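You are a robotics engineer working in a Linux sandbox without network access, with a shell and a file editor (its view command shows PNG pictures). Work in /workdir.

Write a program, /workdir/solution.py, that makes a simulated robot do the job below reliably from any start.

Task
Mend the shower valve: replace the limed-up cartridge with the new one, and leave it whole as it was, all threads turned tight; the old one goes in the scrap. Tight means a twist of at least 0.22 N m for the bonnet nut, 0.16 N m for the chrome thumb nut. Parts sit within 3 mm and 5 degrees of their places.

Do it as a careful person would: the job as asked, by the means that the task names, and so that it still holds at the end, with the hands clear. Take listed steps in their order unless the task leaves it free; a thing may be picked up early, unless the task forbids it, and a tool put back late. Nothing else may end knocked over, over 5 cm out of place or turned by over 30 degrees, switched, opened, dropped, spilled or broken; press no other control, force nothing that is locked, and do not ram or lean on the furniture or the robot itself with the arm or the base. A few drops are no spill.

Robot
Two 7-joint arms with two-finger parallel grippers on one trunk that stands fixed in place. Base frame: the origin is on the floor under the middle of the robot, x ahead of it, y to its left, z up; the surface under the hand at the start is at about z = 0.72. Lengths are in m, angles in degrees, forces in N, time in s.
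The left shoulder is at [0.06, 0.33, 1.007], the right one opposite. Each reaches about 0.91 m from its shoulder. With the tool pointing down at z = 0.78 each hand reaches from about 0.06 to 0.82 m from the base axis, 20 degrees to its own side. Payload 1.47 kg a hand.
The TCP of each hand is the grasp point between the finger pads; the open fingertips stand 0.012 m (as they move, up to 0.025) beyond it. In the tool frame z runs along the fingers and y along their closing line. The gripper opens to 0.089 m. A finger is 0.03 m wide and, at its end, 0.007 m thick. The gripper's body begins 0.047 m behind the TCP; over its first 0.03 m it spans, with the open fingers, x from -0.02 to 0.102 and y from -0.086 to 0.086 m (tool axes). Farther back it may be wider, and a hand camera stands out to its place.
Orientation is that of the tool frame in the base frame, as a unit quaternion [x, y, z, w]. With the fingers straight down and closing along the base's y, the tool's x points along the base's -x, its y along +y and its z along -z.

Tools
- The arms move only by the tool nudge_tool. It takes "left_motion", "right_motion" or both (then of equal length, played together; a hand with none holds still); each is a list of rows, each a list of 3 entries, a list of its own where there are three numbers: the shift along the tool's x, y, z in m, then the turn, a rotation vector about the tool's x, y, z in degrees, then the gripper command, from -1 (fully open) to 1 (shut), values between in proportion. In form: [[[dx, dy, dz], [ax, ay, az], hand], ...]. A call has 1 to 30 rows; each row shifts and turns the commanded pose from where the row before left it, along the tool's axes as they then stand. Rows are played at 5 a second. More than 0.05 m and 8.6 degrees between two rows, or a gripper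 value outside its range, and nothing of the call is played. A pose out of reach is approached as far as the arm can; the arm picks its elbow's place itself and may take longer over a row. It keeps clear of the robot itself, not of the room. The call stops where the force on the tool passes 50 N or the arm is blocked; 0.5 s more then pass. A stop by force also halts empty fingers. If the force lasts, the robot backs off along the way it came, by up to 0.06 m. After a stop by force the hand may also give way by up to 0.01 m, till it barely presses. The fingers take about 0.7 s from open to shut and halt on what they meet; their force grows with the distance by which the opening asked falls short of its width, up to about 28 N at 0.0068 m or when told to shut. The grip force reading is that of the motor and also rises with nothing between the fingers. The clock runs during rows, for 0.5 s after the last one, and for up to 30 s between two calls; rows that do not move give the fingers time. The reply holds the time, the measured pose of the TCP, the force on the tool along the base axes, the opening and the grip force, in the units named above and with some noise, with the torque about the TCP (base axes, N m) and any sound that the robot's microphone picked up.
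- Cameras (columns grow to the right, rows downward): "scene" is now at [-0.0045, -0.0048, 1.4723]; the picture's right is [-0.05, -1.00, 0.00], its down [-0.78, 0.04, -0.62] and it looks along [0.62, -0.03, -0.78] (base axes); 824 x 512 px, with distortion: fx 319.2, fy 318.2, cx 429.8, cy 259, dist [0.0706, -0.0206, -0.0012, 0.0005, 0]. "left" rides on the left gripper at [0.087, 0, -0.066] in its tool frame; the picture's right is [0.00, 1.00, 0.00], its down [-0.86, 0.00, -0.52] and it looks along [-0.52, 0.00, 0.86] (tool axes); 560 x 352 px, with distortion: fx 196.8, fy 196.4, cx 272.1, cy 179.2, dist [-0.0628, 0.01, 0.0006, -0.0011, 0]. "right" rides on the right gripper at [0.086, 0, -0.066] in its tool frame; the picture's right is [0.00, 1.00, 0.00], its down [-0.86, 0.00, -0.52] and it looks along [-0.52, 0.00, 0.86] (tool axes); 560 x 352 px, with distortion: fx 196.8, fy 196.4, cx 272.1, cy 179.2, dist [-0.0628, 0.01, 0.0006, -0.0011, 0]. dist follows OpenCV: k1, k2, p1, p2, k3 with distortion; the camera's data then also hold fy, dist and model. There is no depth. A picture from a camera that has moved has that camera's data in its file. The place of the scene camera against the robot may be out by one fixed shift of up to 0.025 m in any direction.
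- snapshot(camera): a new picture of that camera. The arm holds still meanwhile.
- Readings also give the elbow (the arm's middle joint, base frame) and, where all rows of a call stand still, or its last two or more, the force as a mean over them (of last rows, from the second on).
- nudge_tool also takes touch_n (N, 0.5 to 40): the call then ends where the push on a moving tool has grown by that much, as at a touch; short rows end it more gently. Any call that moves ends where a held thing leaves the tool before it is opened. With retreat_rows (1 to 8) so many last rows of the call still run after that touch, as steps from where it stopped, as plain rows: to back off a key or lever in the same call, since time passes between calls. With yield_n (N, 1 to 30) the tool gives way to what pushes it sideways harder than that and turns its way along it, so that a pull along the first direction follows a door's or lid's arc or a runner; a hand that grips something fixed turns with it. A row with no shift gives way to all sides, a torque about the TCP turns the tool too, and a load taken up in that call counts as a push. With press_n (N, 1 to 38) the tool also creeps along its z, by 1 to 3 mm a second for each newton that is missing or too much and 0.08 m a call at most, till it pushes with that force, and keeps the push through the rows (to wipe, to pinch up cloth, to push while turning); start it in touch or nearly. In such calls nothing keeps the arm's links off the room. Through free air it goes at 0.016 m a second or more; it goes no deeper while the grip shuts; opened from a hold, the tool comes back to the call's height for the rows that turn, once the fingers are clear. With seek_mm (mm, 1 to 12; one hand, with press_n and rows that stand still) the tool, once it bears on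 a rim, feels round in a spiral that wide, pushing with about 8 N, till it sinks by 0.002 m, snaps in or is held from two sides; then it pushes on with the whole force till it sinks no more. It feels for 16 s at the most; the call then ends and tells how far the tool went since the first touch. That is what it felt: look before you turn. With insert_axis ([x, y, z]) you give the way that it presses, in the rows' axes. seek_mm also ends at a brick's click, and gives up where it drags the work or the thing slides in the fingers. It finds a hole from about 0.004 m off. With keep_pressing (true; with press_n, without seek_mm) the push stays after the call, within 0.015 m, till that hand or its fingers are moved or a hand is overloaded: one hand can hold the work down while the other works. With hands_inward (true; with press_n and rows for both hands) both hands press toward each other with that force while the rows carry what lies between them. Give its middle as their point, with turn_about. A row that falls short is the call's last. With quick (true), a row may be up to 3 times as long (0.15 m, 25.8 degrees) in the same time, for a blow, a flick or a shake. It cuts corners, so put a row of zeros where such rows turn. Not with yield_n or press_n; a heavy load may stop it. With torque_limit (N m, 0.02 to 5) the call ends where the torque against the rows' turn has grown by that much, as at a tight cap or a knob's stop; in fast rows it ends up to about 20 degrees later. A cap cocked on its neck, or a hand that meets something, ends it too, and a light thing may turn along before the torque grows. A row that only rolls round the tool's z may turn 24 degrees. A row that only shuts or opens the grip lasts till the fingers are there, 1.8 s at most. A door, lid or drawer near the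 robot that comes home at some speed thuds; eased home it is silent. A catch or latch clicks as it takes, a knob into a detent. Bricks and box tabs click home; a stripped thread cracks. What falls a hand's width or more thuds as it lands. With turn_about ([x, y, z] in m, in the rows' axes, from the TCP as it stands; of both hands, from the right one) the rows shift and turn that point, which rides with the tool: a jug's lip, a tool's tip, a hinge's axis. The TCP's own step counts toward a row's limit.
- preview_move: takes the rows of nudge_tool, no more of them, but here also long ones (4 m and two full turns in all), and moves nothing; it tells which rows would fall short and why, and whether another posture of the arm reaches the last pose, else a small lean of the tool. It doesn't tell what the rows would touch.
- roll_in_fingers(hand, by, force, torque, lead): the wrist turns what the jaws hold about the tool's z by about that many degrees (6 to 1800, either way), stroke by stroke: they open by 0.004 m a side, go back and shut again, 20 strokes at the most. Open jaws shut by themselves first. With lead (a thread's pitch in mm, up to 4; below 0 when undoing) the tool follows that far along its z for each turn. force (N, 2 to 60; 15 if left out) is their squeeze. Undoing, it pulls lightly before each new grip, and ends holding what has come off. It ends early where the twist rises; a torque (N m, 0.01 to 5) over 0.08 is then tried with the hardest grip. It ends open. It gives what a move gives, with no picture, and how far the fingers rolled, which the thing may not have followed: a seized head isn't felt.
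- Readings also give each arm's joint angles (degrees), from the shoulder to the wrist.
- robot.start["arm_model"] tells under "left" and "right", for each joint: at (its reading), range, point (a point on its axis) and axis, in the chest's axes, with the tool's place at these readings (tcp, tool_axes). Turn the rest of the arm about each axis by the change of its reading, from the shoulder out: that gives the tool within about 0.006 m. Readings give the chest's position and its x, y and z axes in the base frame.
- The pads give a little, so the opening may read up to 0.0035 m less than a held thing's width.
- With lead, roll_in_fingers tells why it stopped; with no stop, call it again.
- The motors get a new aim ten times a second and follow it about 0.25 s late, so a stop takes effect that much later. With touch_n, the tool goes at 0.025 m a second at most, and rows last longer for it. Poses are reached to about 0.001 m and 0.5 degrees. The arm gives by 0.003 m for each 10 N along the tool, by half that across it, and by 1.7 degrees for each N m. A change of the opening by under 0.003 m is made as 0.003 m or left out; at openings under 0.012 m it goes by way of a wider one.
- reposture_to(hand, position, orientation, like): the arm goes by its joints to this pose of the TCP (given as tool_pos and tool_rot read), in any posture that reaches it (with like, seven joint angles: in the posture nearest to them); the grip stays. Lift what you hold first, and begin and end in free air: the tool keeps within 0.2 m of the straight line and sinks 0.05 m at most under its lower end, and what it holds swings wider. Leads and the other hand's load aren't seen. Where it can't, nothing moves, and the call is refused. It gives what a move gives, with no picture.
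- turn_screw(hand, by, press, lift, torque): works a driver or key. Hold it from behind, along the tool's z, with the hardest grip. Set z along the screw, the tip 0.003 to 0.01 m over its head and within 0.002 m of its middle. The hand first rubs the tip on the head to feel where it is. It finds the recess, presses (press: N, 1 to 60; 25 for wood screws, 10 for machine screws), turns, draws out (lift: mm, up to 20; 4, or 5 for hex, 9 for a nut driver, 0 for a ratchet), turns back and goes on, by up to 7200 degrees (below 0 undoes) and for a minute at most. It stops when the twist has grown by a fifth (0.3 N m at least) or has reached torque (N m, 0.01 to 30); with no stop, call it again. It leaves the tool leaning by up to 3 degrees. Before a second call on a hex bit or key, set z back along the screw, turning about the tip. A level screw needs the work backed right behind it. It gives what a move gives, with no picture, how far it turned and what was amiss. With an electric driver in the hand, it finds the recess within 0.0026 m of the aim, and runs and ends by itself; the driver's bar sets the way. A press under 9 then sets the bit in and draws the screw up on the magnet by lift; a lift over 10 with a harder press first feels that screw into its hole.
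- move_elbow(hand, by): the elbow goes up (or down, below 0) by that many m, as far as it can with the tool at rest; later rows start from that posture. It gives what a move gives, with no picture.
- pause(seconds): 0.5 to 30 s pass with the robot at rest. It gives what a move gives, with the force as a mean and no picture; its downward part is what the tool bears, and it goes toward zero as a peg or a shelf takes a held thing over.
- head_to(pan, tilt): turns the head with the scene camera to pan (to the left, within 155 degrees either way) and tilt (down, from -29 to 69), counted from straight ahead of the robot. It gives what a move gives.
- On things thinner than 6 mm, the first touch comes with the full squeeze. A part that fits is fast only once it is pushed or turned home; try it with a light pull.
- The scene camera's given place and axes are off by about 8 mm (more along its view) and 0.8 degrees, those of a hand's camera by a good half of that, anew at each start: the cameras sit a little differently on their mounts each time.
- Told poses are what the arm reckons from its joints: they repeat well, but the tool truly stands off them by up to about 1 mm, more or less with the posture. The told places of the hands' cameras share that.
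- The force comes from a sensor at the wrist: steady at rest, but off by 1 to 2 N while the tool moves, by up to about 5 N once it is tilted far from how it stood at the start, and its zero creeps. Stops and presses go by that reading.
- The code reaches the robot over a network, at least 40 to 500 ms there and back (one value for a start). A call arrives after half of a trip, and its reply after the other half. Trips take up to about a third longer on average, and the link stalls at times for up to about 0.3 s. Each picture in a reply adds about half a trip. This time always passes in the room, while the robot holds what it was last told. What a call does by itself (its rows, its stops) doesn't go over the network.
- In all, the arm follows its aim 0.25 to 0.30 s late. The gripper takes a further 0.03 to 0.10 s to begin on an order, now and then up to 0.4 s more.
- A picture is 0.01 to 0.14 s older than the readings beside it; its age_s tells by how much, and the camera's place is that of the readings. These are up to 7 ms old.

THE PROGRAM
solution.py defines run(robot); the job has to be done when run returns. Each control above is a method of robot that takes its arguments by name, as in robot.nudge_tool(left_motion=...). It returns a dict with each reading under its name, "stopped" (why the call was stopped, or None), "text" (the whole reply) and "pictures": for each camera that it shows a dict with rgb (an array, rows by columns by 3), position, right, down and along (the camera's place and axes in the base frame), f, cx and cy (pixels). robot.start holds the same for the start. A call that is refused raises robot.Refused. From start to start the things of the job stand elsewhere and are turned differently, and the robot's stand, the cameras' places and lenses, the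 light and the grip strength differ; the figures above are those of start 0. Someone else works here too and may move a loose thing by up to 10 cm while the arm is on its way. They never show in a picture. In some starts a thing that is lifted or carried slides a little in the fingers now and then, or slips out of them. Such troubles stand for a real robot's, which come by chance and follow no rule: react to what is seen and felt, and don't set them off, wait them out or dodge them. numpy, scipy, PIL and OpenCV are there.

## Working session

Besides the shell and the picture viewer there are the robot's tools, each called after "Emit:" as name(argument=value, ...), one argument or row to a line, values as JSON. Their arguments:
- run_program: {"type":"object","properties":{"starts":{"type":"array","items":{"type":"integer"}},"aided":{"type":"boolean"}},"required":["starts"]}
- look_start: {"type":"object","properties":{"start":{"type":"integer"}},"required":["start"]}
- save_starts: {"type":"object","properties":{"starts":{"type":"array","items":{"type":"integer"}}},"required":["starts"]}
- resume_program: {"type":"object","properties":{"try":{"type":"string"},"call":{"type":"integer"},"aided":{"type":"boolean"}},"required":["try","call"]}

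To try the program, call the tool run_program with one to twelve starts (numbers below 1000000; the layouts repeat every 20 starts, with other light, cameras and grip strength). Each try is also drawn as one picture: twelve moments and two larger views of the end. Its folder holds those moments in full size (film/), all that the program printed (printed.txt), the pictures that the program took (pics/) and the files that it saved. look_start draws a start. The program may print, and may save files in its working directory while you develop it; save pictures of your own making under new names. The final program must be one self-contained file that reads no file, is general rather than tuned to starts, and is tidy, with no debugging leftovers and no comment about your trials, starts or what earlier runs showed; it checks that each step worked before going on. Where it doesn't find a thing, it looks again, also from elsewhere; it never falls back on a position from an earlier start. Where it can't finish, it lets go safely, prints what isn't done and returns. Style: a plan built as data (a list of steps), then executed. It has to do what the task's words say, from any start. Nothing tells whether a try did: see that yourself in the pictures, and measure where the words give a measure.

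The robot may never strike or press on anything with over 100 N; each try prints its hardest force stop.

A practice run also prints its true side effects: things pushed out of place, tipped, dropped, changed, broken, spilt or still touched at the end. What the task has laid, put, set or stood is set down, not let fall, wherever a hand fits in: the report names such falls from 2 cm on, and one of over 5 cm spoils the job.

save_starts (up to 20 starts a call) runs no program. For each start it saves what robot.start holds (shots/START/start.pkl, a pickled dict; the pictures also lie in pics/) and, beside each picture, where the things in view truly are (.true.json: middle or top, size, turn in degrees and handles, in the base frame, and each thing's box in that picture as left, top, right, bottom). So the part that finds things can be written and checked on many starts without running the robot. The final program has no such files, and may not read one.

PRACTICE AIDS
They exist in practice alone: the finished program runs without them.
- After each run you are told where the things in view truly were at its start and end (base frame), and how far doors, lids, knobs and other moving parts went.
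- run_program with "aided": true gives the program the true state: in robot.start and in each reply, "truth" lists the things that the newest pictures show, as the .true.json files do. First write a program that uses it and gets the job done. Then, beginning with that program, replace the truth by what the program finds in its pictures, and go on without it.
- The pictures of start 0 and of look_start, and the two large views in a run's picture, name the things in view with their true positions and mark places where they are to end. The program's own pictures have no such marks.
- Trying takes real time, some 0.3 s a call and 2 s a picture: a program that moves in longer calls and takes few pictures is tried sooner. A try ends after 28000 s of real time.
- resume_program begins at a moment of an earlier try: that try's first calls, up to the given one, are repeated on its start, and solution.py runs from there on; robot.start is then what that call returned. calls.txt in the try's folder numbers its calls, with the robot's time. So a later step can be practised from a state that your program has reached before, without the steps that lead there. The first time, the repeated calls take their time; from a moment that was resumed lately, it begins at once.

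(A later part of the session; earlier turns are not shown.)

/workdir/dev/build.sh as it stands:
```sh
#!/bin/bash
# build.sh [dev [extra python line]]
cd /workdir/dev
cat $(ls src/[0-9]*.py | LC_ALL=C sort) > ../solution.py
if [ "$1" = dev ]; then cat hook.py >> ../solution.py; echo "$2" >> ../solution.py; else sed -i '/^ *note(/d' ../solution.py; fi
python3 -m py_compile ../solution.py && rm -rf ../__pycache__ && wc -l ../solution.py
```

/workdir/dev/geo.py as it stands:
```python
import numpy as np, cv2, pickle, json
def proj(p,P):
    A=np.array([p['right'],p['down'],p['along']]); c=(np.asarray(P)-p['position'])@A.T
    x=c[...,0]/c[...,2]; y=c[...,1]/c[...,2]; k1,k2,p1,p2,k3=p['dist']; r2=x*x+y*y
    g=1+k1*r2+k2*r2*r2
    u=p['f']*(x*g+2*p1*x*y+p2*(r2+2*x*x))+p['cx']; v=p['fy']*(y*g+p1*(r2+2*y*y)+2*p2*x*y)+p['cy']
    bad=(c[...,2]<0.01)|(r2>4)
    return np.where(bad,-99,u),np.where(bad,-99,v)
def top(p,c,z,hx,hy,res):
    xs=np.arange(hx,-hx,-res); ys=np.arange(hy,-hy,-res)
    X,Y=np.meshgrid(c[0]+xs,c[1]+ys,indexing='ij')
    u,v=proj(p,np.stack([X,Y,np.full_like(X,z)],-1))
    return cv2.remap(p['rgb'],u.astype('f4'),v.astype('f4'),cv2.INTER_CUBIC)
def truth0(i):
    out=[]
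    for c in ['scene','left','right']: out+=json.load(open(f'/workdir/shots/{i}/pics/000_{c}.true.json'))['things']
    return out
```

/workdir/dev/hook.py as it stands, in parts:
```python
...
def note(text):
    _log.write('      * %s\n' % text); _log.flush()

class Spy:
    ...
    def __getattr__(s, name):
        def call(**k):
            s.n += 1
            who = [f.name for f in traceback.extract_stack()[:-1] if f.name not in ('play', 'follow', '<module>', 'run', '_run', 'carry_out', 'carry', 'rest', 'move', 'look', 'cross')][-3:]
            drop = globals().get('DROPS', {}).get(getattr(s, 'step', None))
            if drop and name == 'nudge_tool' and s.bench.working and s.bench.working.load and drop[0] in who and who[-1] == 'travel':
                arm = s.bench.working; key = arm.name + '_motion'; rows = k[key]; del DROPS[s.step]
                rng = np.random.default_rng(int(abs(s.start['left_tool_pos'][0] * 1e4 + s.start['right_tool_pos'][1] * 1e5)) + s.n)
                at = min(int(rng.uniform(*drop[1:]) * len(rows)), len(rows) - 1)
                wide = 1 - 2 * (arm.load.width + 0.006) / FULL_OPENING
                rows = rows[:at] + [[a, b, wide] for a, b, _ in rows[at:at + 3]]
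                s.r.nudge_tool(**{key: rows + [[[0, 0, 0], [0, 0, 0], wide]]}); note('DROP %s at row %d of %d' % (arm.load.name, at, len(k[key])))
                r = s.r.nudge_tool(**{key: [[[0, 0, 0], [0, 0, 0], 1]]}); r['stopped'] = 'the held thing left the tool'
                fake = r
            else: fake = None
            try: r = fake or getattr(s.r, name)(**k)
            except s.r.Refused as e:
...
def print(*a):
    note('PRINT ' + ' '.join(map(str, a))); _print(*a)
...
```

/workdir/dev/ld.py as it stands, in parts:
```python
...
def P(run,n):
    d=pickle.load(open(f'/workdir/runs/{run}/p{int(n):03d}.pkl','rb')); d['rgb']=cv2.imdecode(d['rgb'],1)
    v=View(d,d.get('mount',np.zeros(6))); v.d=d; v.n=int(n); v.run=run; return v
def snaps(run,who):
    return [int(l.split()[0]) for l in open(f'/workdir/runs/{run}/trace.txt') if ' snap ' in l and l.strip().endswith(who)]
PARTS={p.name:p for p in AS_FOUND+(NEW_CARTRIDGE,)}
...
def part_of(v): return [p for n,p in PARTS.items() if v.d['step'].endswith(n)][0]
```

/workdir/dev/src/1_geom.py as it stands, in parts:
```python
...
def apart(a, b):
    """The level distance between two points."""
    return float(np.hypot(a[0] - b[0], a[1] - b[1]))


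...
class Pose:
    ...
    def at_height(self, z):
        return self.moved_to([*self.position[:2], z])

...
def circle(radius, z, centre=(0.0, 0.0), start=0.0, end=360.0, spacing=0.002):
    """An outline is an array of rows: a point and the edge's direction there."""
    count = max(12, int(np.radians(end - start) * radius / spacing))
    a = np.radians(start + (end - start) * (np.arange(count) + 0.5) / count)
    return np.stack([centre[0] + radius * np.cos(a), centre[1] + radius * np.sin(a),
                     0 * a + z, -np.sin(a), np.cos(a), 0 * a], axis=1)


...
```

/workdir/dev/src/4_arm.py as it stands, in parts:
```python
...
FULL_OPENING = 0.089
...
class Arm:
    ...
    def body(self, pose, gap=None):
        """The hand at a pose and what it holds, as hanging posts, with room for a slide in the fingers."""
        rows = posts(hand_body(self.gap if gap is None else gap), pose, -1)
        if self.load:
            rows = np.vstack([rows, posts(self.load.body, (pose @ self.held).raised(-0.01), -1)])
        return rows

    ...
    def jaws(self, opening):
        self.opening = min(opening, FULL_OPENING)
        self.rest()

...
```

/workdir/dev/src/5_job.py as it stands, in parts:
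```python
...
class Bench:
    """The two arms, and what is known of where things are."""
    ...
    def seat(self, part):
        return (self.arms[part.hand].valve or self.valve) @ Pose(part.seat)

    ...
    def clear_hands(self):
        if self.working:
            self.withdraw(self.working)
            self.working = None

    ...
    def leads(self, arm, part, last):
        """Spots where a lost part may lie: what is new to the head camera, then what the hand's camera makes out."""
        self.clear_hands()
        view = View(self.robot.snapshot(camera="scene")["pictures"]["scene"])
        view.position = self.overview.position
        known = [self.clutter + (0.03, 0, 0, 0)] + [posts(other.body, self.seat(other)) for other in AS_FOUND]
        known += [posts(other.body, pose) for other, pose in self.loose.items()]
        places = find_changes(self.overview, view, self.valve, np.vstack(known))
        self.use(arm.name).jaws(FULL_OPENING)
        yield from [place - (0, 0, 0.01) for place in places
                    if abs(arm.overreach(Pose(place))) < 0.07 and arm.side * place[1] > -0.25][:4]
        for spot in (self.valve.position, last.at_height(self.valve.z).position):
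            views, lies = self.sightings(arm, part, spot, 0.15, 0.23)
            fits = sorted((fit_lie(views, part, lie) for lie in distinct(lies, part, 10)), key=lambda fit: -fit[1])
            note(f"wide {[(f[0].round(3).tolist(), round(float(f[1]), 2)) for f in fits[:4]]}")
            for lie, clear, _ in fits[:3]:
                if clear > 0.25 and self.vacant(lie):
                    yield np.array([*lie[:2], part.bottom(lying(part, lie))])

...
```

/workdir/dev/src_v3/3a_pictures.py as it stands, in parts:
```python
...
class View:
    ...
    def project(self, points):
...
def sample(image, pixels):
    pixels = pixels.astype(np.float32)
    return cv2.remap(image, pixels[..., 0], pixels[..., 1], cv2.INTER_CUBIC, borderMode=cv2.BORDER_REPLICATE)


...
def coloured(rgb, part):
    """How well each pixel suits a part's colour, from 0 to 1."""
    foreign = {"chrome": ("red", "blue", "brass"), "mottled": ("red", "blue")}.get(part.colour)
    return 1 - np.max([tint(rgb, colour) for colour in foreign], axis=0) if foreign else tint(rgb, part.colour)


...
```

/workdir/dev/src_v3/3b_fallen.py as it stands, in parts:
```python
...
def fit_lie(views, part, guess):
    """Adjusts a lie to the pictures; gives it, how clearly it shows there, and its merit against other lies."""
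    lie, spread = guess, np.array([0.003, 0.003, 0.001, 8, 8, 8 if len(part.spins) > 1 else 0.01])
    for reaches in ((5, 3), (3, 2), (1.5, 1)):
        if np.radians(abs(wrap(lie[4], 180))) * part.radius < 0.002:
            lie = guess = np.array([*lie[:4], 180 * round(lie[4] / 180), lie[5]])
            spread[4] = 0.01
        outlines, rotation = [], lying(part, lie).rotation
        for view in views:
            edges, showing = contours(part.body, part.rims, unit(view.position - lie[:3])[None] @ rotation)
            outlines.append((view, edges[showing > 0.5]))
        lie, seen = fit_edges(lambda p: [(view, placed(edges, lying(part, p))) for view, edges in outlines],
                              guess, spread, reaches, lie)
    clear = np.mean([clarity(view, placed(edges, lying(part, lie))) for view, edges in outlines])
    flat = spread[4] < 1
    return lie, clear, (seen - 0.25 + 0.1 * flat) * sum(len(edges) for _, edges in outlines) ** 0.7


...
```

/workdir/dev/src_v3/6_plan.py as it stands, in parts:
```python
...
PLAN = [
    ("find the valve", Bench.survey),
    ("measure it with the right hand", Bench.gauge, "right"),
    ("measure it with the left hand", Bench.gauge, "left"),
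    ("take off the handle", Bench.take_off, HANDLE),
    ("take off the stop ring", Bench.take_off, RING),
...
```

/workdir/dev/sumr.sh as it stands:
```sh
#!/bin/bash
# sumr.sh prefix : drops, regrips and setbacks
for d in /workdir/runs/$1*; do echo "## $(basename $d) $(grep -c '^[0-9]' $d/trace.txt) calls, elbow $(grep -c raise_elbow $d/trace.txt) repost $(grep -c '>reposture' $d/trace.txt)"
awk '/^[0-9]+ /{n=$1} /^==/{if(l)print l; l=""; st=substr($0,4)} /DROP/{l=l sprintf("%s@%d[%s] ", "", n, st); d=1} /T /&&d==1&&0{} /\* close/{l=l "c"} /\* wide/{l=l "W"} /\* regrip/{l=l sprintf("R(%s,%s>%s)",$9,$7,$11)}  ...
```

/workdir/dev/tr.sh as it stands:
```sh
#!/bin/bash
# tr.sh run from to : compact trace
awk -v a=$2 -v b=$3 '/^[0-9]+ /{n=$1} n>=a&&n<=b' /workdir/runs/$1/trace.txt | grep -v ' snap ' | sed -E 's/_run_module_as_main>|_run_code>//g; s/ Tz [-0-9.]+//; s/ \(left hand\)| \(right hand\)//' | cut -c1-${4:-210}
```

```bash
cd /workdir/dev; python3 - <<'E'
def sub(f,a,b,n=1):
    s=open(f).read(); assert s.count(a)>=1,(f,a); assert n!=1 or s.count(a)==1,(f,a,s.count(a)); open(f,'w').write(s.replace(a,b))
J='src/5_job.py'; F='src/3b_fallen.py'
sub(J,'''        """Spots where a lost part may lie: what is new to the head camera, then what the hand's camera makes out."""
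        self.clear_hands()
''','''        """Spots where a lost part may lie: its seat, what is new to the head camera, what the hand's makes out."""
        if apart(last.position, self.seat(part).position) < 0.015:
            arm.jaws(FULL_OPENING)
            yield self.seat(part).position
        self.clear_hands()
''')
sub(J,'''for spot in (self.valve.position, last.at_height(self.valve.z).position):''','''for spot in (last.at_height(self.valve.z).position, self.valve.position):''')
sub(F,'''    flat = spread[4] < 1
    return lie, clear, (seen''','''    patch = lie[:3] + circle(0.7 * part.body[0][2], 0)[None, :, :3]
    hue = np.mean([coloured(sample(view.rgb, view.project(patch)), part) for view in views])
    note(f"hue {hue:.2f}") if clear > 0.4 else None
    flat = spread[4] < 1
    return lie, clear * min(hue / 0.3, 1), (seen''')
sub('hook.py',"who[-1] == 'travel':","who[-1] == (drop[3] if len(drop) > 3 else 'travel'):")
sub('hook.py',"rng.uniform(*drop[1:])","rng.uniform(*drop[1:3])")
E
cat t_e4.py | head -40
```

```text
from t_e1 import *
def work(case):
    run,ns,name,lie,t=case; part=PARTS[name]; V=[P(run,n) for n in ns]; z=V[0].d['table']; t0=time.time()
    spot=np.array([*(t['centre'][:2] if t else lie[:2]),z])+(0.006,-0.008,0)
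    fl=[z] if (t['centre'][2] if t else lie[2])<z+0.03 or (t and 'cartridge' in name) else [z,z+0.02,z+0.087,z+0.104]
    F=scan(V,part,spot,part.span+0.012,lambda p:fl)
    if not F: return '%s %d %s nothing'%(run,ns[0],name)
    q,clear,merit=likeliest_lie(V,part,F,lambda p:fl); pose=lying(part,q)
    d=np.linalg.norm(cen(part,q)-t['centre']) if t else 1; dt=abs(pose.tilt-t['tilt']) if t else 0
    ok=d<0.005 and (dt<12 or part is RING and dt>168)
    return '%s/%d %s t%s -> c%.2f m%.0f t%.0f s%.0f d%.1f %.0fs %s'%(run[1:3]+run.split('start')[1],ns[0],name[:9],t and t['tilt'],clear,merit,pose.tilt,q[5],min(d*1e3,99),time.time()-t0,'' if ok or not t else 'WRONG')
if __name__=='__main__':
    cv2.setNumThreads(1)
    C=[c for c in cases(sys.argv[1:]) if c[4] and c[2] not in ('stop ring',)]
    import t_f3
    for run,t,b,a in t_f3.CASES:
        name={'shower handle':'handle','chrome thumb nut':'left thumb nut','limed-up cartridge':'old cartridge'}.get(t['name'],t['name'])
        if name in('left thumb nut','bonnet nut'): C.append((run,tuple(a),name,np.array(t['centre']),t))
    L=Pool(2).map(work,sorted(C,key=lambda c:c[2]),1)
    for k in range(0,len(L),2): print(L[k].ljust(66),L[k+1] if k+1<len(L) else '')
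```

```bash
cd /workdir/dev; grep -n 'hue' src/3b_fallen.py; grep -n 'its seat, what' -A5 src/5_job.py; grep -n 'drop\[3\]\|drop\[1:3\]' hook.py | cut -c1-120; cat > t_hue.py <<'E'
from ld import *
import ast
for run in sorted(glob.glob('/workdir/runs/028*'))+sorted(glob.glob('/workdir/runs/025_start4')):
    run=run.split('/')[-1]; ns=[]; out={}
    for l in open(f'/workdir/runs/{run}/trace.txt'):
        if ' snap ' in l: ns.append(int(l.split()[0]))
        if '* close [' in l:
            lie=np.array(ast.literal_eval(l[l.index('['):l.index(']')+1])); c=float(l.split()[-1])
            if c<0.4: continue
            V=[P(run,n) for n in ns[-3:]]; part=part_of(V[0])
            patch=lie[:3]+circle(0.7*part.body[0][2],0)[None,:,:3]
            hue=np.mean([coloured(sample(v.rgb,v.project(patch)),part) for v in V])
            out.setdefault(part.name,[]).append(round(float(hue),2))
    print(run,{k:sorted(v)[:4] for k,v in out.items()})
E
python3 t_hue.py
```

```text
101:            busy, hue = np.mean([sample(cues, view.project(places))[0] for view, _, cues in seeing], axis=0).T
102:            worth = (busy > 0.2) & (hue > 0.25)
106:                score *= np.minimum(0.5 + hue[worth], 1)[:, None] / (len(seeing) + 0.5)
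128:    hue = np.mean([coloured(sample(view.rgb, view.project(patch)), part) for view in views])
129:    note(f"hue {hue:.2f}") if clear > 0.4 else None
131:    return lie, clear * min(hue / 0.3, 1), (seen - 0.25 + 0.1 * flat) * sum(len(edges) for _, edges in outlines) ** 0.7
523:        """Spots where a lost part may lie: its seat, what is new to the head camera, what the hand's makes out."""
524-        if apart(last.position, self.seat(part).position) < 0.015:
525-            arm.jaws(FULL_OPENING)
526-            yield self.seat(part).position
527-        self.clear_hands()
528-        view = View(self.robot.snapshot(camera="scene")["pictures"]["scene"])
17:            if drop and name == 'nudge_tool' and s.bench.working and s.bench.working.load and drop[0] in who and who[
20:                at = min(int(rng.uniform(*drop[1:3]) * len(rows)), len(rows) - 1)Traceback (most recent call last):
  File "/workdir/dev/t_hue.py", line 10, in <module>
    V=[P(run,n) for n in ns[-3:]]; part=part_of(V[0])
                                        ~~~~~~~^^^^^^
  File "/workdir/dev/ld.py", line 32, in part_of
    def part_of(v): return [p for n,p in PARTS.items() if v.d['step'].endswith(n)][0]
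                           ~~~~~~~~~~~~~~~~~~~~~~~~~~~~~~~~~~~~~~~~~~~~~~~~~~~~~~~^^^
IndexError: list index out of range
```

```bash
cd /workdir/dev; sed -i "s/if v.d\['step'\].endswith(n)\]/if n in v.d['step']]/" ld.py; sed -i '/note(f"hue/d' src/3b_fallen.py; python3 t_hue.py
```

```text
028_start0 {'handle': [1.0, 1.0, 1.0, 1.0], 'stop ring': [1.0, 1.0], 'left thumb nut': [1.0, 1.0, 1.0, 1.0], 'face plate': [1.0, 1.0, 1.0, 1.0], 'bonnet nut': [0.93, 0.93], 'old cartridge': [0.95, 0.95, 0.97, 0.97], 'new cartridge': [0.82]}
028_start5 {'handle': [0.84, 0.9, 0.9, 0.9], 'stop ring': [1.0, 1.0, 1.0], 'left thumb nut': [0.79, 0.81, 0.83, 0.89], 'right thumb nut': [0.92, 1.0, 1.0], 'face plate': [0.84, 0.85, 0.86, 0.86], 'bonnet nut': [0.92, 0.94], 'old cartridge': [0.09, 0.09, 0.88, 0.9], 'new cartridge': [0.83, 1.0]}
028_start7 {'handle': [1.0, 1.0, 1.0], 'stop ring': [1.0, 1.0], 'left thumb nut': [1.0, 1.0, 1.0, 1.0], 'face plate': [1.0, 1.0, 1.0, 1.0], 'bonnet nut': [0.89, 0.95, 1.0, 1.0], 'old cartridge': [0.96, 0.97, 0.97, 0.98], 'new cartridge': [0.84, 0.84]}
025_start4 {'stop ring': [0.63, 1.0, 1.0], 'left thumb nut': [1.0, 1.0, 1.0, 1.0], 'right thumb nut': [0.93, 0.94, 0.94, 0.95], 'face plate': [0.73, 1.0, 1.0, 1.0], 'bonnet nut': [0.9, 0.91, 0.99], 'old cartridge': [0.95, 0.97, 1.0, 1.0], 'new cartridge': [0.74, 0.78]}
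```

```bash
cd /workdir/dev; cat > x_fit.py <<'E'
DROPS={}
_r0=run
def run(robot):
    rng=np.random.default_rng(int(abs(robot.start['left_tool_pos'][0]*1e4+robot.start['right_tool_pos'][1]*1e5)))
    for w,f,*a in PLAN:
        if f is Bench.fit and rng.uniform()<0.75: DROPS[w]=('insert',0.0,0.35,'feel') if rng.uniform()<0.55 else ('insert',0.5,1.0)
        if f is Bench.scrap: DROPS[w]=('scrap',0.3,0.9)
    _r0(robot)
ATTEMPTS=5
E
./build.sh dev "$(cat x_fit.py)"
```

```text
1784 ../solution.py
```

Emit:
run_program(
  starts=[1,6,8,9],
  aided=true,
)

```text
start 1: the program ran to its end; ended at 2513 s after 651 calls; force stops 0; side effects: none; picture: runs/029_start1/film.png
truly, at the start (base frame, m): new cartridge middle [0.62, -0.126, 0.77], turned 96.0 degrees; face plate middle [0.575, 0.05, 0.814], turned -90.0 degrees; stop ring middle [0.575, 0.05, 0.83], turned -90.0 degrees; shower handle middle [0.555, 0.05, 0.85], turned -90.0 degrees; chrome thumb nut middle [0.575, 0.11, 0.814], turned -90.0 degrees; chrome thumb nut middle [0.575, -0.01, 0.814], turned -90.0 degrees; scrap top [0.735, 0.41, 0.724], turned -90.0 degrees
truly, at the end (base frame, m): face plate middle [0.576, 0.051, 0.814], turned -90.0 degrees; shower handle middle [0.556, 0.049, 0.85], turned -89.0 degrees; chrome thumb nut middle [0.575, 0.11, 0.814], turned -11.0 degrees; chrome thumb nut middle [0.575, -0.01, 0.814], turned 80.0 degrees; limed-up cartridge middle [0.733, 0.408, 0.774], turned -120.0 degrees; scrap top [0.735, 0.41, 0.724], turned -90.0 degrees
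put the old cartridge in the scrap: the old cartridge slipped out of the fingers
fit the new cartridge: the new cartridge slipped out of the fingers
screw on the bonnet nut: the bonnet nut slipped out of the fingers
fit the face plate: the face plate slipped out of the fingers
The valve is mended.

start 6: the program ran to its end; ended at 2546 s after 683 calls; force stops 0; side effects: none; picture: runs/029_start6/film.png
truly, at the start (base frame, m): new cartridge middle [0.697, -0.141, 0.77], turned 169.0 degrees; face plate middle [0.575, 0.05, 0.814], turned -90.0 degrees; stop ring middle [0.575, 0.05, 0.83], turned -90.0 degrees; shower handle middle [0.555, 0.05, 0.85], turned -90.0 degrees; chrome thumb nut middle [0.575, 0.11, 0.814], turned -90.0 degrees; chrome thumb nut middle [0.575, -0.01, 0.814], turned -90.0 degrees; scrap top [0.735, 0.41, 0.724], turned -90.0 degrees
truly, at the end (base frame, m): face plate middle [0.575, 0.049, 0.814], turned -90.0 degrees; shower handle middle [0.555, 0.05, 0.85], turned -90.0 degrees; chrome thumb nut middle [0.575, 0.11, 0.814], turned 152.0 degrees; chrome thumb nut middle [0.575, -0.01, 0.814], turned -72.0 degrees; limed-up cartridge middle [0.739, 0.409, 0.774], turned 150.0 degrees; scrap top [0.737, 0.41, 0.724], turned -89.0 degrees
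put the old cartridge in the scrap: the old cartridge slipped out of the fingers
fit the new cartridge: the new cartridge slipped out of the fingers
screw on the bonnet nut: the bonnet nut slipped out of the fingers
fit the face plate: the face plate slipped out of the fingers
screw on the left thumb nut: the left thumb nut slipped out of the fingers
The valve is mended.

start 8: the program ran to its end; ended at 2201 s after 614 calls; force stops 0; side effects: none; picture: runs/029_start8/film.png
truly, at the start (base frame, m): new cartridge middle [0.557, -0.332, 0.77], turned 99.0 degrees; face plate middle [0.375, 0.0, 0.814], turned -90.0 degrees; shower handle middle [0.355, 0.0, 0.85], turned -90.0 degrees; chrome thumb nut middle [0.375, 0.06, 0.814], turned -90.0 degrees; chrome thumb nut middle [0.375, -0.06, 0.814], turned -90.0 degrees; scrap top [0.535, 0.36, 0.724], turned -90.0 degrees; scrap tray middle [0.535, 0.36, 0.735], turned -90.0 degrees; shower valve leaflet middle [0.735, -0.051, 0.853], turned -73.0 degrees
truly, at the end (base frame, m): face plate middle [0.376, 0.0, 0.814], turned -90.0 degrees; shower handle middle [0.356, 0.0, 0.85], turned -90.0 degrees; chrome thumb nut middle [0.375, 0.06, 0.814], turned 4.0 degrees; chrome thumb nut middle [0.375, -0.06, 0.814], turned -73.0 degrees; limed-up cartridge middle [0.537, 0.359, 0.774], turned 60.0 degrees; scrap top [0.535, 0.36, 0.724], turned -90.0 degrees; scrap tray middle [0.535, 0.36, 0.735], turned -90.0 degrees
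put the old cartridge in the scrap: the old cartridge slipped out of the fingers
fit the new cartridge: the new cartridge slipped out of the fingers
screw on the bonnet nut: the bonnet nut slipped out of the fingers
fit the face plate: the face plate slipped out of the fingers
screw on the left thumb nut: the left thumb nut slipped out of the fingers
fit the stop ring: the stop ring slipped out of the fingers
The valve is mended.

start 9: the program ran to its end; ended at 3372 s after 907 calls; force stops 1, the hardest at 63 N; side effects: valve scrap was pushed out of place; picture: runs/029_start9/film.png
truly, at the start (base frame, m): new cartridge middle [0.735, -0.3, 0.77], turned 108.0 degrees; face plate middle [0.425, 0.0, 0.814], turned -90.0 degrees; shower handle middle [0.405, 0.0, 0.85], turned -90.0 degrees; chrome thumb nut middle [0.425, 0.06, 0.814], turned -90.0 degrees; chrome thumb nut middle [0.425, -0.06, 0.814], turned -90.0 degrees; scrap top [0.585, 0.36, 0.724], turned -90.0 degrees; shower valve leaflet middle [0.676, 0.034, 0.853], turned -81.0 degrees
truly, at the end (base frame, m): face plate middle [0.425, -0.001, 0.814], turned -90.0 degrees; shower handle middle [0.405, 0.0, 0.85], turned -90.0 degrees; chrome thumb nut middle [0.425, 0.06, 0.814], turned 4.0 degrees; chrome thumb nut middle [0.425, -0.06, 0.814], turned -176.0 degrees; limed-up cartridge middle [0.605, 0.363, 0.75], turned 113.0 degrees; scrap top [0.567, 0.411, 0.724], turned -78.0 degrees; scrap tray middle [0.567, 0.411, 0.735], turned -78.0 degrees
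put the old cartridge in the scrap: the old cartridge slipped out of the fingers
fit the new cartridge: the rows must be a list of 1 to 30 entries
fit the new cartridge: the right arm was stopped on its way
screw on the bonnet nut: the bonnet nut slipped out of the fingers
fit the face plate: the face plate slipped out of the fingers
screw on the right thumb nut: the right thumb nut slipped out of the fingers
fit the handle: the handle slipped out of the fingers
The valve is mended.
```

```bash
cd /workdir/dev; ./sumr.sh 029
```

```text
## 029_start1 645 calls, elbow 20 repost 0
@146[put the old cartridge in the scrap]  <slip> ccR(0.035,16>18.0)ccR(0.035,0>-2.0)ccR(0.035,8>-10.0)ccR(0.035,8>68.0)cc
@317[fit the new cartridge]  <slip> c
@377[screw on the bonnet nut]  <slip> c
@445[fit the face plate]  <slip> ccR(0.04,15>0.0)c
@525[screw on the right thumb nut] 
@632[fit the handle] 
## 029_start6 676 calls, elbow 22 repost 1
@143[put the old cartridge in the scrap]  <slip> ccR(0.012,21>68.0)cc
@226[fit the new cartridge]  <slip> c
@283[screw on the bonnet nut]  <slip> c
@357[fit the face plate]  <slip> cccR(0.04,12>24.0)c
@444[screw on the right thumb nut] 
 <slip> ccR(0.024,12>68.0)cc@589[screw on the left thumb nut] 
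@663[fit the handle] 
## 029_start8 609 calls, elbow 20 repost 0
@146[put the old cartridge in the scrap]  <slip> cc
 <slip> c
@242[screw on the bonnet nut]  <slip> c
@309[fit the face plate]  <slip> c
@411[screw on the left thumb nut]  <slip> cccR(0.024,9>68.0)cc
@528[fit the stop ring]  <slip> cR(0.032,16>16.0)c
## 029_start9 901 calls, elbow 27 repost 0
@142[put the old cartridge in the scrap]  <slip> ccR(0.035,49>46.0)cR(0.035,1>-2.0)cR(0.012,14>-18.0)cR(0.035,5>68.0)cccc
 <rows must be a list of 1 to 30 entries>  <right arm was stopped on its way> 
@342[screw on the bonnet nut]  <slip> c
@413[fit the face plate]  <slip> cccc
@482[screw on the right thumb nut]  <slip> cccccccR(0.024,8>68.0)ccccc
@715[fit the handle]  <slip> ccccWcR(0.044,12>68.0)ccccWcR(0.083,17>68.0)cccccWc
```

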